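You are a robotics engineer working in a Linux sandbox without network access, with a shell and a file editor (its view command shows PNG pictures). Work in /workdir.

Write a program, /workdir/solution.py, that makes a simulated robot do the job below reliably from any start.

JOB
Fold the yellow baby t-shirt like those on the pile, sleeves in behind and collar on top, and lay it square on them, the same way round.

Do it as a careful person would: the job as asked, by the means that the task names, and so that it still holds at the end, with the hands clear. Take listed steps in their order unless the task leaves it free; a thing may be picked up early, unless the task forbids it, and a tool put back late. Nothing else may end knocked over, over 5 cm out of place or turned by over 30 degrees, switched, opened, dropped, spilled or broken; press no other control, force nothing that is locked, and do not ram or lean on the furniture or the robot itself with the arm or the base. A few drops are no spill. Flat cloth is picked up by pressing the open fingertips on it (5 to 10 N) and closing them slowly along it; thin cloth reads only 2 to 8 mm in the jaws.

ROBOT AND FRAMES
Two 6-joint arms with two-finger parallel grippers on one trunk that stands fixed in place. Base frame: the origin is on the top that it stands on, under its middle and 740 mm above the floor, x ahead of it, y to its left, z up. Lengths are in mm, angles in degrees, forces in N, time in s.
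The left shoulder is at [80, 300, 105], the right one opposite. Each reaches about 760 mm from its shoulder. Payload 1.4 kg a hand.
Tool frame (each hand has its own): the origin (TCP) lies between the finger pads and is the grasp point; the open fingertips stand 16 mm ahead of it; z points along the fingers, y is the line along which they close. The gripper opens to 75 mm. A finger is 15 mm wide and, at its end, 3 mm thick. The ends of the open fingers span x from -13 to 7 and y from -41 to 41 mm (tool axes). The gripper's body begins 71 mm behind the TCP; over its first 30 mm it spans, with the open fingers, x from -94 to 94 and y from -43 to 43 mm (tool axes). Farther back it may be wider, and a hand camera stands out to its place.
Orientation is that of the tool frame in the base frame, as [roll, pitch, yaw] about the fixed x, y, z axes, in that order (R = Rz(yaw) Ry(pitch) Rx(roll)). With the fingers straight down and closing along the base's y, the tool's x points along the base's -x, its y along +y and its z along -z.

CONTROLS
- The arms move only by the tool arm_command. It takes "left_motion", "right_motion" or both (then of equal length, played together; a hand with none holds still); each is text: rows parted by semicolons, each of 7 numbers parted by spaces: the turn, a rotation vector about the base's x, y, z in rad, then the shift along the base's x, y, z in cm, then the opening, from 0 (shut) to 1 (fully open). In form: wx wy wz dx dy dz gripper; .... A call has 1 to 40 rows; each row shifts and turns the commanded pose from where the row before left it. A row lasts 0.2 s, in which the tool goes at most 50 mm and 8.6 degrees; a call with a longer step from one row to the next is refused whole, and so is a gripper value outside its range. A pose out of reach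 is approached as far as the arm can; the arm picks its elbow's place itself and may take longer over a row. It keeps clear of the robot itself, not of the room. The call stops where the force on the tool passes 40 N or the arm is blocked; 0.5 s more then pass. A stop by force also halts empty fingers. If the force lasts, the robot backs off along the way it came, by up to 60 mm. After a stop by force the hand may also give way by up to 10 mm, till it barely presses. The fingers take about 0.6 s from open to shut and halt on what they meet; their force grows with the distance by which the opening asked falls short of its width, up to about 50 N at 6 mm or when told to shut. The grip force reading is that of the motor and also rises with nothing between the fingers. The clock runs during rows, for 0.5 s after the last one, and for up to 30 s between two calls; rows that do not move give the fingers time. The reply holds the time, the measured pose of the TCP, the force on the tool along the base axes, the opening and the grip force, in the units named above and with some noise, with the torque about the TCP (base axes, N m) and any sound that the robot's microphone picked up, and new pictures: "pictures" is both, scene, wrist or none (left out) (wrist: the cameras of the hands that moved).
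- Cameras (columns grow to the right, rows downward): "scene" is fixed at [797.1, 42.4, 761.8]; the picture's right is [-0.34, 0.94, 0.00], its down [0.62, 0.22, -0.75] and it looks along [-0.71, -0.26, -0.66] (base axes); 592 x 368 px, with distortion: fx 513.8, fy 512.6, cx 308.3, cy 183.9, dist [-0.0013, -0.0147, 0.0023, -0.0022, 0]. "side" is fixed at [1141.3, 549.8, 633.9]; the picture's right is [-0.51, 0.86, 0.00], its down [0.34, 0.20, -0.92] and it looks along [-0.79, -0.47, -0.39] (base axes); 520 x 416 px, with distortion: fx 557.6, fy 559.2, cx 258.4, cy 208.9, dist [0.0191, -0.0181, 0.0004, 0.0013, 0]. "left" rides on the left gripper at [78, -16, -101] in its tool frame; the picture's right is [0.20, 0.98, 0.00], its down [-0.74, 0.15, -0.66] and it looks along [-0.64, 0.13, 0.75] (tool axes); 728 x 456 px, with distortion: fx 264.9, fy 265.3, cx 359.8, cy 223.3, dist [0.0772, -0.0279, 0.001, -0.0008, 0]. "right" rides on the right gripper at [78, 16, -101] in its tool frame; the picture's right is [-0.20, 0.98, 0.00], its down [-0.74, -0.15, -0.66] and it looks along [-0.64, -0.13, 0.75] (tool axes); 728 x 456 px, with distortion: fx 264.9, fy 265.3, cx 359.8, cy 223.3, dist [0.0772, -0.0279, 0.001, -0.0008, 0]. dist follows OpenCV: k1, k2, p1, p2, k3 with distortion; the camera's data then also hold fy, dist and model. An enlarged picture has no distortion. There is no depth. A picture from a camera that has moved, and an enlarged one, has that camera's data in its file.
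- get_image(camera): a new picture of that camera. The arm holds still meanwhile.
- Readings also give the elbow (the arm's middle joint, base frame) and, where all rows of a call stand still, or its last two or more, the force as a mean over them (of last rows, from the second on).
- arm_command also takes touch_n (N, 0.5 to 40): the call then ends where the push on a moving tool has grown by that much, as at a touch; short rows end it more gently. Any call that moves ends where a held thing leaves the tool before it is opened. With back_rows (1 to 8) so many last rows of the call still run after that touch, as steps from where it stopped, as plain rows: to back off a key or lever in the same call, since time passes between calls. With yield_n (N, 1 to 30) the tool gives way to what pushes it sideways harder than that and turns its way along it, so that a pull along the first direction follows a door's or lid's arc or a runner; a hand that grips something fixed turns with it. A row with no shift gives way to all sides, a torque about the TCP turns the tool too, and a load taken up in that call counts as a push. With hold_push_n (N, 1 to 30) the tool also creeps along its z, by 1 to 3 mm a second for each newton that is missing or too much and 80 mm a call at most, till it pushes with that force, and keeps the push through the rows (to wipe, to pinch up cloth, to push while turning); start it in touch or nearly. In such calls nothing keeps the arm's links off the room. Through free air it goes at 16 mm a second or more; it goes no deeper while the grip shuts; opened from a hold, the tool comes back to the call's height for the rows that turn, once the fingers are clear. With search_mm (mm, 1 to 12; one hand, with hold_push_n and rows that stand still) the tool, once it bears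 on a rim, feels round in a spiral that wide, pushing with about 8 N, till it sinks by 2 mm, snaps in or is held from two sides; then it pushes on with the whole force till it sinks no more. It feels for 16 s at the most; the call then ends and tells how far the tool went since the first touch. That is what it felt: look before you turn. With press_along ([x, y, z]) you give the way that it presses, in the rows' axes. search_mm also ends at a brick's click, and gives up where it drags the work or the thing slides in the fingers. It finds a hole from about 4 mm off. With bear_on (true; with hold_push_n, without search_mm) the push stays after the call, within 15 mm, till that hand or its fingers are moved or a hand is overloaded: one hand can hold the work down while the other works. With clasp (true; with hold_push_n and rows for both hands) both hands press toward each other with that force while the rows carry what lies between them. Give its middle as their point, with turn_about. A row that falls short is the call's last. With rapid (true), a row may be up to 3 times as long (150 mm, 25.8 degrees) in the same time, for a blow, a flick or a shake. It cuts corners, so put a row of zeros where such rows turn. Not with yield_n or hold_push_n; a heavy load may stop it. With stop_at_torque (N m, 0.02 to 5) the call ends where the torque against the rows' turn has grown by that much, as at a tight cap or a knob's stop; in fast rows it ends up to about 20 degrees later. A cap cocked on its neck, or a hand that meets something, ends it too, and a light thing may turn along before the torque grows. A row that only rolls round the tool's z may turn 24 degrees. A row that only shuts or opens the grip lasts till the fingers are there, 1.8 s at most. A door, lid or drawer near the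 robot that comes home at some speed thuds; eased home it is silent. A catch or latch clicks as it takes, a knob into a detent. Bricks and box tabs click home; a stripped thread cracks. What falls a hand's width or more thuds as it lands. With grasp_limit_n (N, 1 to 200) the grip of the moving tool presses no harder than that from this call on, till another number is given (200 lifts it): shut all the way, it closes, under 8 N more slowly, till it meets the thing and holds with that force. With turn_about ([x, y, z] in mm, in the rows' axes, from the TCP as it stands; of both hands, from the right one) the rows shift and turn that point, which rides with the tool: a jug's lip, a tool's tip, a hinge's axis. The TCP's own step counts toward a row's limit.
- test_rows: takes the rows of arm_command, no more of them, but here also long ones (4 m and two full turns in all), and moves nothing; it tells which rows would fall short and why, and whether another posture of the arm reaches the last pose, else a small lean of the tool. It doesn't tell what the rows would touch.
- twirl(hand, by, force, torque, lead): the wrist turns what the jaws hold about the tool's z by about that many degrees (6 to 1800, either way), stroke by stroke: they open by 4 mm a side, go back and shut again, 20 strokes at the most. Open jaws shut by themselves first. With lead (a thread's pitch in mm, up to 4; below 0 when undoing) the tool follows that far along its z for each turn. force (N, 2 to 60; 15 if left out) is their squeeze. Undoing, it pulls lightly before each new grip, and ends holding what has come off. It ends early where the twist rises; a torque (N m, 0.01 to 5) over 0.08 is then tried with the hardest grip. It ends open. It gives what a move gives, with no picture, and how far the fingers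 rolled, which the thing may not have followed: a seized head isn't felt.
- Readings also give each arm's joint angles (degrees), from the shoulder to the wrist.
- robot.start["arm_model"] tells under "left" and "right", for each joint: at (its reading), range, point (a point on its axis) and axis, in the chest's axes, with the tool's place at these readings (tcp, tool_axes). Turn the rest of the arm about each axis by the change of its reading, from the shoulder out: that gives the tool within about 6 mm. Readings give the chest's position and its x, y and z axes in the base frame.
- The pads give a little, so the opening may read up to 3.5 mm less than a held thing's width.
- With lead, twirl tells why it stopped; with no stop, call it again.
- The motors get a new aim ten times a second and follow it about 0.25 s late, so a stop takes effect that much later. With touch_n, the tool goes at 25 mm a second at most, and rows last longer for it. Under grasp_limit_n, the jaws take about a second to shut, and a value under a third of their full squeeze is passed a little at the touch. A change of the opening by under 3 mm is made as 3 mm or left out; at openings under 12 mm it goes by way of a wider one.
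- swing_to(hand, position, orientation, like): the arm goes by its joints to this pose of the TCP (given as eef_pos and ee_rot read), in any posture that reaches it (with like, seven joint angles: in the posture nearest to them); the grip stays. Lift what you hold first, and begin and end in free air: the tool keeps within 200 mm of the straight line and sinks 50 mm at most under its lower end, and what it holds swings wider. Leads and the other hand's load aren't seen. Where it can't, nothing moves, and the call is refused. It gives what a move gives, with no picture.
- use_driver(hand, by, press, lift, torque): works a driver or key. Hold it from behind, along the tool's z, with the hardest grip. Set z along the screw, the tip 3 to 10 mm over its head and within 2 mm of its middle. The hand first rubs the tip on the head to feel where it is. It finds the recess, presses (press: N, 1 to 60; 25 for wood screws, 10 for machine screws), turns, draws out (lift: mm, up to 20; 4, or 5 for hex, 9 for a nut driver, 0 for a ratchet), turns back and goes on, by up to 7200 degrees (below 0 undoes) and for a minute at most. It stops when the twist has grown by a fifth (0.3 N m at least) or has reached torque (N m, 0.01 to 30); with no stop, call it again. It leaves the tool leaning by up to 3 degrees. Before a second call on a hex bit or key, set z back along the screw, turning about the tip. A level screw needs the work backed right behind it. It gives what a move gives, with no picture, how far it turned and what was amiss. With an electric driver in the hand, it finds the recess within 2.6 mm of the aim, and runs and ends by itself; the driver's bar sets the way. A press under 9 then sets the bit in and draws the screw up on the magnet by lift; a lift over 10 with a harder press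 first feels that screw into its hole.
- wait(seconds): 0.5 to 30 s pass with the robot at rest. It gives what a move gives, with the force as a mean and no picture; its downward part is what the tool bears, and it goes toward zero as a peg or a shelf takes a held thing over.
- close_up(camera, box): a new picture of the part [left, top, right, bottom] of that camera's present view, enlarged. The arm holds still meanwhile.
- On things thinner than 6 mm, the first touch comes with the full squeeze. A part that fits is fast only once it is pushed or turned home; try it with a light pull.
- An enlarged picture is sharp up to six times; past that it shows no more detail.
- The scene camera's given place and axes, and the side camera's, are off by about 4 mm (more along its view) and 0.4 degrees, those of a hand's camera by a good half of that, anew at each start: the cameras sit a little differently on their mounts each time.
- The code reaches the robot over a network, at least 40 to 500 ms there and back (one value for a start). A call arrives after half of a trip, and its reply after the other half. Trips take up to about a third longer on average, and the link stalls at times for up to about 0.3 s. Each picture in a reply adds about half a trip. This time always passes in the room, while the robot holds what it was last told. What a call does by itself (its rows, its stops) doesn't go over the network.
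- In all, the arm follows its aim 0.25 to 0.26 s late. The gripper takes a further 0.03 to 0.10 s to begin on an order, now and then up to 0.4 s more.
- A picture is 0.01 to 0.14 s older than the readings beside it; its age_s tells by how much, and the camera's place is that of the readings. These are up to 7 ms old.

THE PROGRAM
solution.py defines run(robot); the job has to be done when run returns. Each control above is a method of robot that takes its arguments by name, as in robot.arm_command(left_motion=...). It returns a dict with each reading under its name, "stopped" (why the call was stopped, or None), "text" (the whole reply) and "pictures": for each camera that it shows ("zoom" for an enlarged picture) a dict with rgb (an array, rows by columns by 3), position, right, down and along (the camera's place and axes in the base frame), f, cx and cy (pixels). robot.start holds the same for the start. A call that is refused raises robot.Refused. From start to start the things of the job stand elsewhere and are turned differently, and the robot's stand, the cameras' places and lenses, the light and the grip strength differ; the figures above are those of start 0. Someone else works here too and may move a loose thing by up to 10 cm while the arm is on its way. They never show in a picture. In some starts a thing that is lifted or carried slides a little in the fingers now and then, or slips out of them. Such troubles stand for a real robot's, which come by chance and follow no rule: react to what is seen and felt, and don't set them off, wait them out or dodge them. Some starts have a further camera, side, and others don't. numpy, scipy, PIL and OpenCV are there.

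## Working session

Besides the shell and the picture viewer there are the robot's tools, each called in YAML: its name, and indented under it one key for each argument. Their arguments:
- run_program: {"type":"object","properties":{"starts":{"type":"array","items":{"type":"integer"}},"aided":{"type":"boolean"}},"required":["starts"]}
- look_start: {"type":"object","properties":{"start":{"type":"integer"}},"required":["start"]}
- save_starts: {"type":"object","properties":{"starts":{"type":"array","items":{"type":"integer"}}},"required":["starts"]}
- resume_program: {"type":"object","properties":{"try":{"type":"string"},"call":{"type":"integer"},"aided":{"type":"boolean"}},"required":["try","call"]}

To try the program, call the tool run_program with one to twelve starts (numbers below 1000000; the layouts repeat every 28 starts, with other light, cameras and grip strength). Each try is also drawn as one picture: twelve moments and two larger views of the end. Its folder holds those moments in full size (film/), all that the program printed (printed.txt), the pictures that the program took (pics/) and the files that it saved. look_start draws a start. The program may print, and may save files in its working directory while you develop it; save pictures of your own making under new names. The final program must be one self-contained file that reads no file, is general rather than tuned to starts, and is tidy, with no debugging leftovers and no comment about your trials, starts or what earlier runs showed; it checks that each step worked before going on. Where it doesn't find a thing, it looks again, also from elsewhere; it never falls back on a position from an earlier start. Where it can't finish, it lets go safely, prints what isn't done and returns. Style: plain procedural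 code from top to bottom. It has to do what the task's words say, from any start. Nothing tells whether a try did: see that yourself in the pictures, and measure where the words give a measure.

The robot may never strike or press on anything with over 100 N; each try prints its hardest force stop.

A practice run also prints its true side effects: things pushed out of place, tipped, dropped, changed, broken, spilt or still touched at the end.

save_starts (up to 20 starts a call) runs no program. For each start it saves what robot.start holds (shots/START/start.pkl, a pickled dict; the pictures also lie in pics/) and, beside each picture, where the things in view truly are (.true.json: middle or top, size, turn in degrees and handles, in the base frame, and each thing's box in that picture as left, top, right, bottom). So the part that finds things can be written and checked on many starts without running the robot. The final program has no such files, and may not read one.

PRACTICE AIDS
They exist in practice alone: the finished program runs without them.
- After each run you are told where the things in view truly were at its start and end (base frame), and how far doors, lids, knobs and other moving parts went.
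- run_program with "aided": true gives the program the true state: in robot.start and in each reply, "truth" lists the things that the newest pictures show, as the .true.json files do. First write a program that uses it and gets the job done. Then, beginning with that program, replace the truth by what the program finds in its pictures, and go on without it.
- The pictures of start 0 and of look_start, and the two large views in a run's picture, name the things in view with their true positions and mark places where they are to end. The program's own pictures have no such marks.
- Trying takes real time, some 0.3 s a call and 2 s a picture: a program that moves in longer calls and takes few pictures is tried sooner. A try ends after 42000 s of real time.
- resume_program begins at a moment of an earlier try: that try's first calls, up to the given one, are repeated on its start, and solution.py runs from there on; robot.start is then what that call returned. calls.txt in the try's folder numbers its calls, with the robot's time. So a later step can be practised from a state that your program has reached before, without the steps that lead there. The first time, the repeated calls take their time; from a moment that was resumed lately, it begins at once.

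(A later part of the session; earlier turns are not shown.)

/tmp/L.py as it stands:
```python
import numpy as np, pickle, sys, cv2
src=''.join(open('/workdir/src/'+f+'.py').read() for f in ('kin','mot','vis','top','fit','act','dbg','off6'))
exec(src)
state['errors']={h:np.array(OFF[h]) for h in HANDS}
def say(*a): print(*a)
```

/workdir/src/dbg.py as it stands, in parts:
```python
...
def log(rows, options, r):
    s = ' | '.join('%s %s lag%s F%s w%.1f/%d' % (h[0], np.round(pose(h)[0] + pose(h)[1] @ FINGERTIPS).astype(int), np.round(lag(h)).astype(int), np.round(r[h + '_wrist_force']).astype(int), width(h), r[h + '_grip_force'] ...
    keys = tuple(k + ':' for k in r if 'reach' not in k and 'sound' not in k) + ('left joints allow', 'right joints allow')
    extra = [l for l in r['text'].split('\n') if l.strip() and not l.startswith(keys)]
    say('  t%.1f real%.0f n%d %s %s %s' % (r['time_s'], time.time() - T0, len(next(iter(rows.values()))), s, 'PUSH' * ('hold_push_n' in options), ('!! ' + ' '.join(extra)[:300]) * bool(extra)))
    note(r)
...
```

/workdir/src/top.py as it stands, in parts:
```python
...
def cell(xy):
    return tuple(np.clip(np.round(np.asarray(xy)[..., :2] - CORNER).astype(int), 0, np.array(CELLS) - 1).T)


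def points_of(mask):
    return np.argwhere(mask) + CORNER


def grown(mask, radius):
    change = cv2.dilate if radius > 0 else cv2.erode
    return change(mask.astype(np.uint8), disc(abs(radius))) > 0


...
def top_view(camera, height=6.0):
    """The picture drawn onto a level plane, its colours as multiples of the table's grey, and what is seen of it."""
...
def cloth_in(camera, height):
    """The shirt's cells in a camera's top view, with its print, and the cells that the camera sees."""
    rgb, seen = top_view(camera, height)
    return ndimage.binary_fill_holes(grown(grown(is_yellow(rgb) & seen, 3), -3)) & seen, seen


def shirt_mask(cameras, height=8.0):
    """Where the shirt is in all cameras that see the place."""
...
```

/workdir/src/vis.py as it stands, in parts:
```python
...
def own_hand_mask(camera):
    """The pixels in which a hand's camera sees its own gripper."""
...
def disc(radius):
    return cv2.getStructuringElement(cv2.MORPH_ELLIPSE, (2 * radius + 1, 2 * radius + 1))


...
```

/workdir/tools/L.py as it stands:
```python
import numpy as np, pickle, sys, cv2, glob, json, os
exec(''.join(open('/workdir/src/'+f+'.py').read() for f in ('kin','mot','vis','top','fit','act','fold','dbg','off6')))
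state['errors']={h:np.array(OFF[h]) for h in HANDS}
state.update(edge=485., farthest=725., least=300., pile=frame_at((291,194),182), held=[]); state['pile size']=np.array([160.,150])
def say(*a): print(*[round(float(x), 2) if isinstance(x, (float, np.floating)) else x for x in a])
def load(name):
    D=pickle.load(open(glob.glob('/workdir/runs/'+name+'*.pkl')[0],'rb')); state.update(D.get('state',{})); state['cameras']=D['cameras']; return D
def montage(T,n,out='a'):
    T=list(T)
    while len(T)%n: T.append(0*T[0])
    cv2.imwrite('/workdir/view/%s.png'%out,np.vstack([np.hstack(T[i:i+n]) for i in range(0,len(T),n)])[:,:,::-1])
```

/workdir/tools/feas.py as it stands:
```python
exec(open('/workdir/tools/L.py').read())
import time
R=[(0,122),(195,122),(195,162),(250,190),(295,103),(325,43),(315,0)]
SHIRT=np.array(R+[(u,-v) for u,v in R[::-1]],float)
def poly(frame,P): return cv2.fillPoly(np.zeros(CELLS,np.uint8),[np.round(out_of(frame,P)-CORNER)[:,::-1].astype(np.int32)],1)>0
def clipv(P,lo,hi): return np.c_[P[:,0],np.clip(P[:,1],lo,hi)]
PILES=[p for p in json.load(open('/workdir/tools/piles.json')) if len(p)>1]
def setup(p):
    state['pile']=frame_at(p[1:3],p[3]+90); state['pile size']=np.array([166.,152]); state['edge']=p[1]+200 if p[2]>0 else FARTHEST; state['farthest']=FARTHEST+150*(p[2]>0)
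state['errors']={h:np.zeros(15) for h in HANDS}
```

```bash
cd /workdir && for d in runs/049_*; do echo -n "$(basename $d): "; grep '^  gone' $d/log.txt | awk '{printf "%d/%d ", $3, $4/1000} NR%2==0{printf "| "}'; echo; done; cat tools/mock.py | head -60; cat /tmp/f2.py
```

```text
049_start0: 85/4 0/0 | 0/9 0/0 | 0/22 0/0 | 2/16 0/0 | 0/10 0/0 | 0/18 0/0 | 0/12 0/0 | 5/18 0/0 | 0/21 0/0 | 0/22 0/0 | 
049_start12: 13/10 0/0 | 0/27 0/0 | 0/12 0/0 | 62/28 0/0 | 0/25 0/0 | 0/9 0/0 | 0/13 0/0 | 0/9 0/0 | 53/12 0/0 | 67/7 0/0 | 
049_start16: 0/12 0/0 | 20/14 0/0 | 2582/12 0/0 | 15/21 0/0 | 24/22 0/0 | 0/19 0/0 | 0/20 0/0 | 445/15 0/0 | 0/4 0/0 | 13/14 0/0 | 
049_start2: 0/15 0/0 | 2500/18 0/23 | 0/23 0/36 | 
049_start21: 1365/12 0/0 | 0/11 0/0 | 1264/18 1342/15 | 0/23 8/35 | 
049_start4: 0/13 0/0 | 2931/22 0/22 | 212/11 363/16 | 0/17 0/0 | 106/7 0/0 | 1/17 0/0 | 0/15 0/0 | 126/17 0/0 | 0/10 0/20 | 0/43 0/23 | 
049_start7: 0/0 217/4 | 0/10 0/0 | 0/13 0/0 | 31/21 0/13 | 0/17 0/0 | 0/8 0/20 | 0/16 0/0 | 0/7 0/0 | 0/15 0/13 | 0/18 26/22 | 
049_start9: 0/10 0/0 | 0/9 0/26 | 0/22 3/31 | 423/57 27287/27 | 0/11 0/21 | 338/21 0/13 | 0/25 0/29 | 0/11 0/11 | 
"""Kinematic stand-in for the robot, to catch code errors and bad poses."""
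import sys, pickle, os, runpy, numpy as np, cv2
sys.path.insert(0,'/workdir/tools'); sys.path.insert(0,'/workdir/src')
import kin, cam as C
from scipy.spatial.transform import Rotation as Rot
R=[(0,122),(195,122),(195,162),(250,190),(295,103),(325,43),(315,0)]
SHIRT=np.array(R+[(u,-v) for u,v in R[::-1]],float)
def clipv(P,lo,hi): return np.c_[P[:,0],np.clip(P[:,1],lo,hi)]
X0,YC=[float(v) for v in os.environ.get('PLACE','160,-56').split(',')]
F=np.array([X0,YC]); D=np.array([0,0])
SCENES=[np.array([(200,-300),(400,-250),(350,-100),(220,-150.)]),np.c_[390-np.minimum(SHIRT[:,0],230),SHIRT[:,1]-130],np.c_[290+SHIRT[:,1],15-np.minimum(SHIRT[:,0],200)],SHIRT+F,clipv(SHIRT,-200,75)+F+D,clipv(SHIRT,-73,73)+F+D,np.c_[np.maximum(SHIRT[:,0],167),clipv(SHIRT,-77,77)[:,1]]+F+D]
class Mock:
    class Refused(Exception): pass
    def __init__(s,n,poly=None):
        s.start=pickle.load(open(f'/workdir/shots/{n}/start.pkl','rb')); s.t=0; s.held=0; s.rng=np.random.default_rng(n)
        s.p={h:np.array(s.start[h+'_eef_pos']) for h in kin.HANDS}; s.R={h:Rot.from_euler('xyz',s.start[h+'_ee_rot'],degrees=True).as_matrix() for h in kin.HANDS}
        s.p0=dict(s.p); s.R0=dict(s.R); s.w={h:75. for h in kin.HANDS}; s.place(); s.calls=0; s.scene=int(os.environ.get('SCENE',0)); s.holding=False
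        import json,glob
        s.pile=[t for f in glob.glob(f'/workdir/shots/{n}/pics/*.true.json') for t in json.load(open(f))['things'] if t['name'].startswith('folded') and t['centre'][2]>20]
    def place(s):
        a=s.rng.normal(0,12); s.M=kin.rot('z',a)[:2,:2]; s.o=np.array([150,-130])+s.rng.normal(0,10,2)
    def truth(s):
        w=lambda p:(list(s.M@np.array(p,float)+s.o)+[2.])
        return [dict(name='baby t-shirt',own_corners=[[*SCENES[min(s.scene,len(SCENES)-1)][i],2.] for i in (0,-1,3,-4)],neck=w((320,0)),centre=w((160,0)),lies_open=0.7,top_z=10)]+s.pile[:1]
    def pic(s,name):
        c=dict(s.start['pictures'][name])
        if name in s.p:
            T=s.R[name]@s.R0[name].T; c['position']=s.p[name]+T@(c['position']-s.p0[name])
            for k in('right','down','along'): c[k]=T@c[k]
        H,W=c['rgb'].shape[:2]; im=np.full((H,W,3),(130,126,118),np.uint8)
        def fill(P,z,col):
            P=np.concatenate([np.linspace(a,b,12) for a,b in zip(P,np.roll(P,-1,0))]); uv=C.project(c,np.c_[P,np.full(len(P),z)]); uv=uv[uv[:,0]>-5e3]
            if len(uv)>2: cv2.fillPoly(im,[uv.astype(np.int32)],col)
        for t in s.pile[:1]: fill(np.array([(-74,-80),(74,-80),(74,80),(-74,80)])@kin.rot('z',t['yaw'])[:2,:2].T+t['centre'][:2],40,(145,158,128))
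        for t in s.pile[:1]: fill(np.array([(-20,40),(20,40),(20,46),(-20,46)])@kin.rot('z',t['yaw'])[:2,:2].T+t['centre'][:2],40,(95,104,84))
        fill(SCENES[min(s.scene,len(SCENES)-1)],5,(190,150,70)); c['rgb']=im; return c
    def reply(s,pics=()):
        r=dict(stopped=None,text='',time_s=s.t,pictures={n:s.pic(n) for n in pics},truth=s.truth())
        for h in s.p: r.update({h+'_eef_pos':list(s.p[h]),h+'_ee_rot':list(Rot.from_matrix(s.R[h]).as_euler('xyz',degrees=True)),h+'_width':s.w[h],h+'_wrist_force':[0,0,0],h+'_grip_force':10})
        return r
    def arm_command(s,left_motion=None,right_motion=None,pictures='none',rapid=False,**kw):
        M={h:np.array([[float(v) for v in r.split()] for r in m.split(';')]) for h,m in(('left',left_motion),('right',right_motion)) if m}
        n={len(m) for m in M.values()}; assert len(n)==1 and max(n)<=40; n=max(n); k=3 if rapid else 1; s.calls+=1; st=None; warn={}
        for i in range(n):
            for h,m in M.items():
                r=m[i]; assert np.linalg.norm(r[3:6])<=5*k+1e-3 and np.linalg.norm(r[:3])<=0.1501*k and 0<=r[6]<=1,(h,r)
                s.p[h]=s.p[h]+r[3:6]*10; s.R[h]=Rot.from_rotvec(r[:3]).as_matrix()@s.R[h]; s.w[h]=max(r[6]*75,4.0*s.holding)
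                q,mg=G['joints_for'](h,*G['offset'](h,s.p[h],s.R[h],1))
                mg=mg.min()
                if mg<-1.5: warn[h,'joint']=(i,q.round(),round(mg),s.p[h].round())
                rm=G['room_for'](h,*G['offset'](h,s.p[h],s.R[h],1))[0].min()
                if rm<min(mg,0)-1: warn[h,'self']=(i,round(rm*2+10),s.p[h].round())
                b=G['arm_balls'](h,q)
                if (b[0][17:,2]-b[1][17:]).min()<0: warn[h,'table']=(i,s.p[h].round())
            g=G['gaps'](*[G['arm_balls'](h,G['joints_for'](h,s.p[h],s.R[h])[0]) for h in s.p]).min()
            if g<5: warn['arms']=(i,round(g),s.p['left'].round(),s.p['right'].round())
        if 'hold_push_n' in kw:
            s.scene+=1; s.holding=True
            for h in M: s.w[h]=4.0
        if s.holding: s.held+=n*0.2+0.7
exec(open('/workdir/tools/feas.py').read())
setup([0,280,400,90]); FARTHEST=700
def c(actions):
    for k,a in enumerate(actions):
        p=first_plan([a])
        if p: return '%d:%3d'%(k,p['cost'])
    return '-----'
for h in map(int,sys.argv[1:]):
  print('heading',h)
  for y in (-130,-100,-70,-40):
    out=[]
    for x in (125,145,165,190,220):
        F=frame_at((x,y),h); m=poly(F,SHIRT)
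        out.append(' '.join([c(side_folds(m,F,1)),c(side_folds(m,F,-1)),c(half_folds(poly(F,clipv(SHIRT,-74,74)),F))]))
    print('%5d'%y,' | '.join(out),flush=True)
```

```bash
cd /workdir && cat > /tmp/p6.py <<'E'
exec(open('/workdir/tools/L.py').read())
for n in ('049_start9/top01','049_start9/top02','049_start9/top06','049_start9/top10','049_start9/top11'):
    D=load(n)
    for c in D['cameras']: top_view(c)
    print(n,[(c['hand'],c.get('grey')) for c in D['cameras']])
def outlines(camera):
    rgb, seen = top_view(camera, 45.0)
    light = np.log(cv2.GaussianBlur(rgb[..., 1], (0, 0), 2.0))
    sharp = cv2.morphologyEx(light, cv2.MORPH_GRADIENT, disc(4)) > 0.16
    return sharp & (light > 0.12) & grown(seen,-6) & ~grown(cloth_in(camera,45.0)[0],12), rgb, seen
T=[]
for n in ('049_start7/top01','049_start7/top03','049_start7/top12','049_start9/top01','049_start9/top06','049_start12/top04'):
    D=load(n)
    for c in D['cameras']:
        o,rgb,seen=outlines(c); im=np.clip(rgb*125*(0.5+0.5*seen[...,None]),0,255).astype(np.uint8); im[o]=(255,0,0)
        T.append(cv2.resize(im[60:][::-1,::-1],None,fx=.4,fy=.4,interpolation=cv2.INTER_AREA))
montage(T,4)
E
OPENBLAS_NUM_THREADS=1 python3 /tmp/p6.py
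```

```text
Traceback (most recent call last):
  File "/tmp/p6.py", line 4, in <module>
    for c in D['cameras']: top_view(c)
                           ~~~~~~~~^^^
  File "<string>", line 483, in top_view
  File "<string>", line 466, in robot_mask
  File "<string>", line 211, in joints
  File "<string>", line 201, in pose
  File "<string>", line 195, in reading
KeyError: 'last'
```

View /workdir/view/a.png

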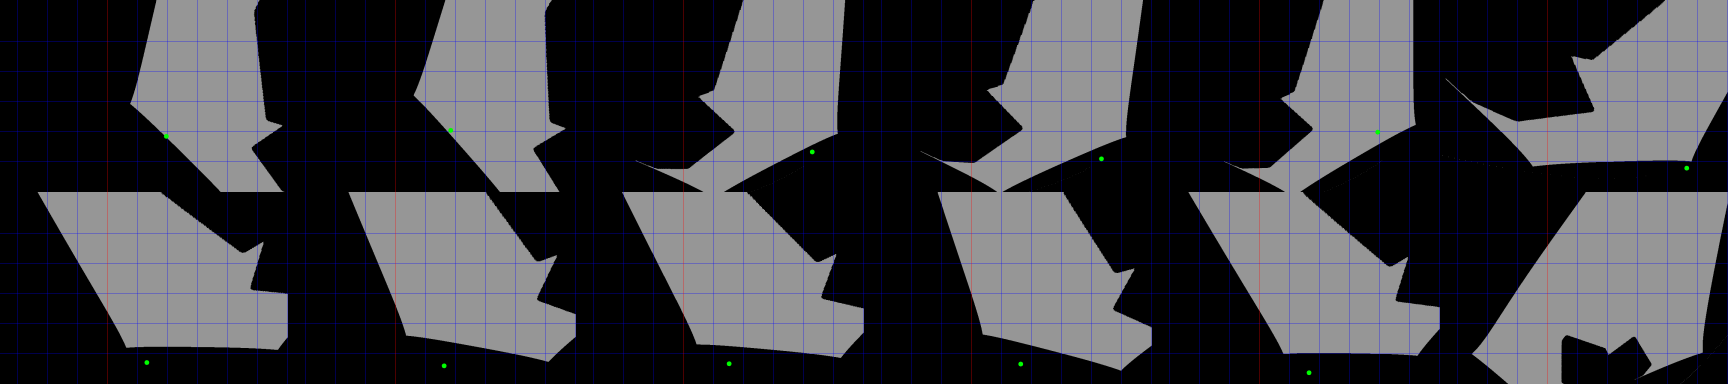

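```bash
cd /workdir && python3 - <<'E'
s=open('tools/L.py').read()
s=s.replace("state['cameras']=D['cameras']; return D","state['cameras']=D['cameras']; [c.setdefault('hidden',own_hand_mask(c)) for c in D['cameras']]; return D")
open('tools/L.py','w').write(s)
E
OPENBLAS_NUM_THREADS=1 python3 /tmp/p6.py
```

```text
049_start9/top01 [('right', array([140., 134., 125.], dtype=float32)), ('left', array([152., 152., 149.], dtype=float32))]
049_start9/top02 [('right', array([139., 133., 125.], dtype=float32)), ('left', array([133., 133., 129.], dtype=float32))]
049_start9/top06 [('right', array([153., 147., 138.], dtype=float32)), ('left', array([137., 138., 133.], dtype=float32))]
049_start9/top10 [('left', array([129., 129., 124.], dtype=float32)), ('right', array([155., 148., 140.], dtype=float32))]
049_start9/top11 [('right', array([154., 147., 138.], dtype=float32)), ('left', array([141., 141., 138.], dtype=float32))]
```

View /workdir/view/a.png

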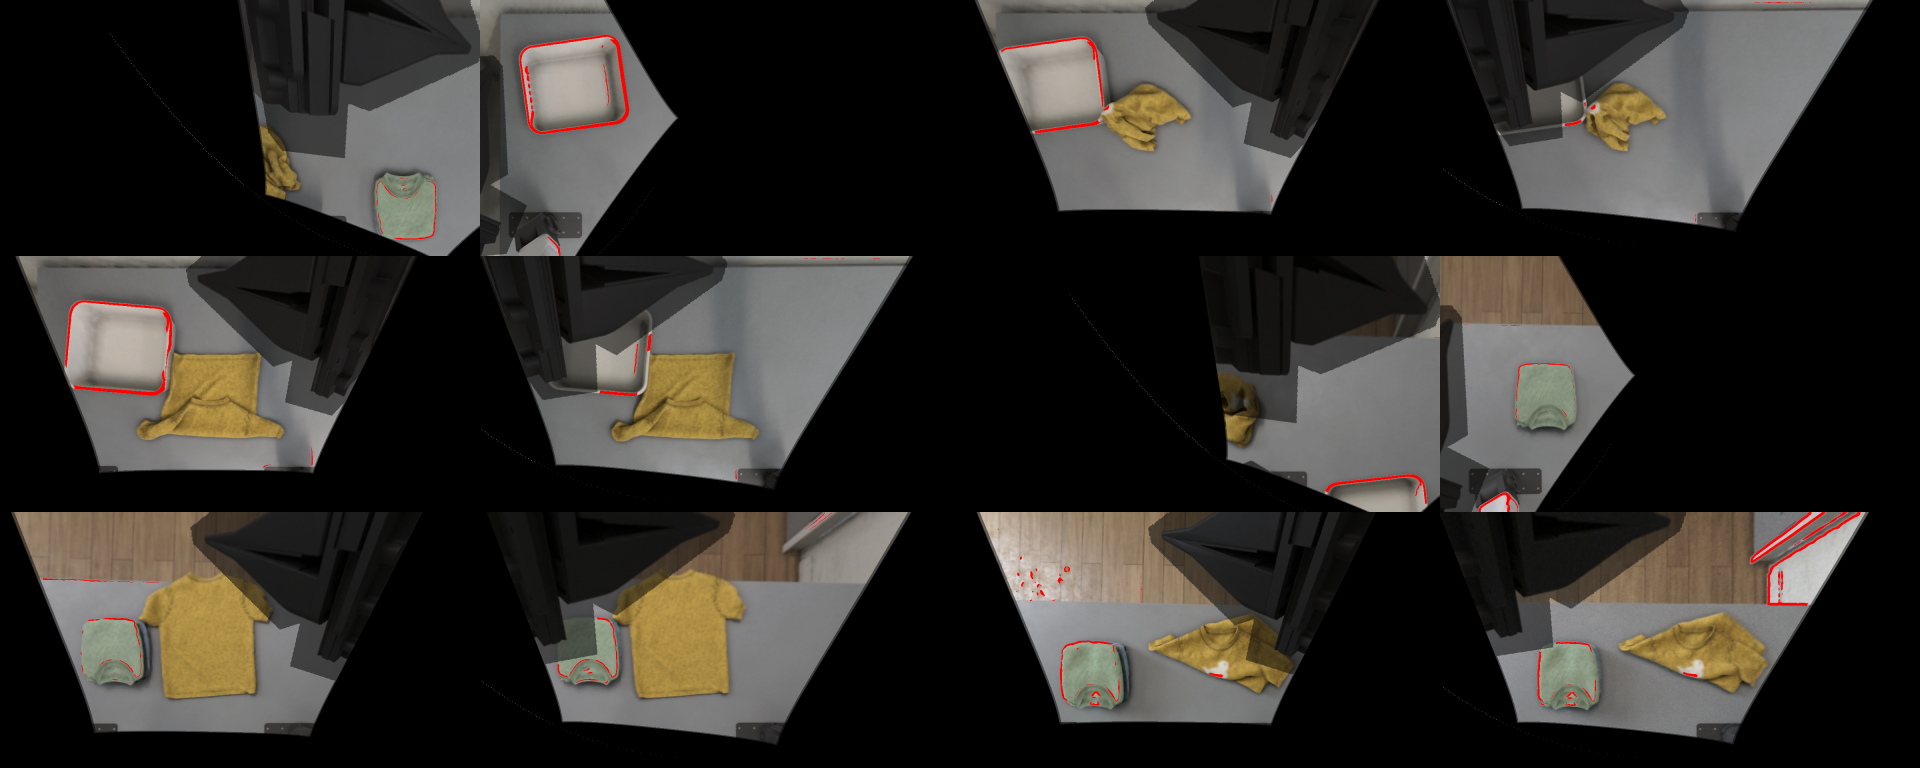

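```bash
cd /workdir && nproc && (for h in -6 0 8; do OPENBLAS_NUM_THREADS=1 timeout 550 python3 /tmp/f2.py $h > /tmp/f2_$h.txt & done; wait; cat /tmp/f2_-6.txt /tmp/f2_0.txt /tmp/f2_8.txt)
```

```text
2
heading -6
 -130 0: 18 ----- ----- | 0: 18 ----- ----- | 0: 20 ----- ----- | 0: 15 4:175 0: 41 | 0: 17 2:123 0: 48
 -100 0: 19 ----- ----- | 0: 15 ----- 0: 63 | 0: 11 4: 99 0: 33 | 0: 12 2: 94 0: 32 | 0: 14 0: 56 0: 46
  -70 0: 16 3: 74 ----- | 0: 13 1: 77 1: 23 | 0: 14 0: 92 0: 27 | 0: 13 0: 31 0: 33 | 0: 15 0: 38 0: 40
  -40 0: 16 0: 18 1: 39 | 0: 14 0: 19 1: 28 | 0: 15 0: 20 0: 34 | 0: 14 0: 18 0: 28 | 0: 16 0: 18 0: 42
heading 0
 -130 0: 24 ----- ----- | 0: 24 ----- ----- | 0: 19 ----- 0: 99 | 0: 17 4:153 0: 31 | 0: 19 2:147 0: 44
 -100 0: 22 ----- ----- | 0: 24 5:183 0: 27 | 0: 17 3:141 0: 22 | 0: 14 1:130 0: 28 | 0: 16 0: 83 0: 39
  -70 0: 36 2: 69 0: 21 | 0: 15 0: 41 0: 21 | 0: 13 0: 67 0: 22 | 0: 13 0: 46 0: 30 | 0: 14 0: 52 0: 50
  -40 0: 20 0: 18 0: 19 | 0: 14 0: 17 0: 22 | 0: 14 0: 19 0: 21 | 0: 14 0: 23 0: 35 | 0: 15 0: 27 0: 34
heading 8
 -130 0: 22 1:124 ----- | 0: 22 ----- 2: 65 | 0: 24 ----- 0: 38 | 0: 24 4:130 0: 30 | 0: 25 2:170 0: 39
 -100 0: 18 0: 42 0: 97 | 0: 19 0: 79 1: 22 | 0: 20 2:171 1: 24 | 0: 19 3: 83 1: 29 | 0: 21 1:159 0: 38
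  -70 0: 22 0: 43 0: 30 | 0: 19 0: 30 1: 21 | 0: 14 0: 43 0: 25 | 0: 14 0: 91 0: 30 | 0: 15 0: 41 0: 39
  -40 0: 28 0: 18 0: 19 | 0: 15 0: 16 0: 21 | 0: 18 0: 17 0: 24 | 0: 14 0: 26 0: 26 | 0: 20 0: 35 0: 43
```

```bash
cd /workdir && cat > tools/fv.py <<'E'
# fv.py cols scale RUN/topNN ... : enlarged views around the shirt, both cameras with '+'
exec(open('/workdir/tools/L.py').read())
n,k=int(sys.argv[1]),float(sys.argv[2]); T=[]; R=int(os.environ.get('R',200))
for a in sys.argv[3:]:
  for f in sorted(glob.glob('/workdir/runs/'+a.rstrip('+')+'*.pkl')):
    D=load(f[14:-4]); cams=sorted(D['cameras'][:2],key=lambda c:c['hand']); z=float(os.environ.get('Z',10)); m=shirt_mask(D['cameras'],z); P=points_of(m); mid=(P.min(0)+P.max(0))/2
    for c in cams[:1+a.endswith('+')]:
        im=np.clip(top_view(c,z)[0]*135,0,255).astype(np.uint8)
        for j in ((D.get('plan') or {}).get('jobs') or {}).values():
            for p,col in ((j['spot'],(255,0,0)),(j['end'],(0,0,255))): q=cell(p); cv2.circle(im,(int(q[1]),int(q[0])),2,col,-1)
        q=cell(mid); im=np.pad(im,((R,R),(R,R),(0,0)))[q[0]:q[0]+2*R,q[1]:q[1]+2*R][::-1,::-1]
        im=cv2.resize(im,None,fx=k,fy=k,interpolation=cv2.INTER_CUBIC); cv2.putText(im,f.split('start')[1][:-4],(3,14),0,0.5,(255,255,255),1); T.append(im)
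montage(T,n)
E
OPENBLAS_NUM_THREADS=1 python3 tools/fv.py 4 1.2 049_start9/top06+ 049_start9/top07+ 049_start9/top08+ 049_start9/top09+
```

```text
(no output)
```

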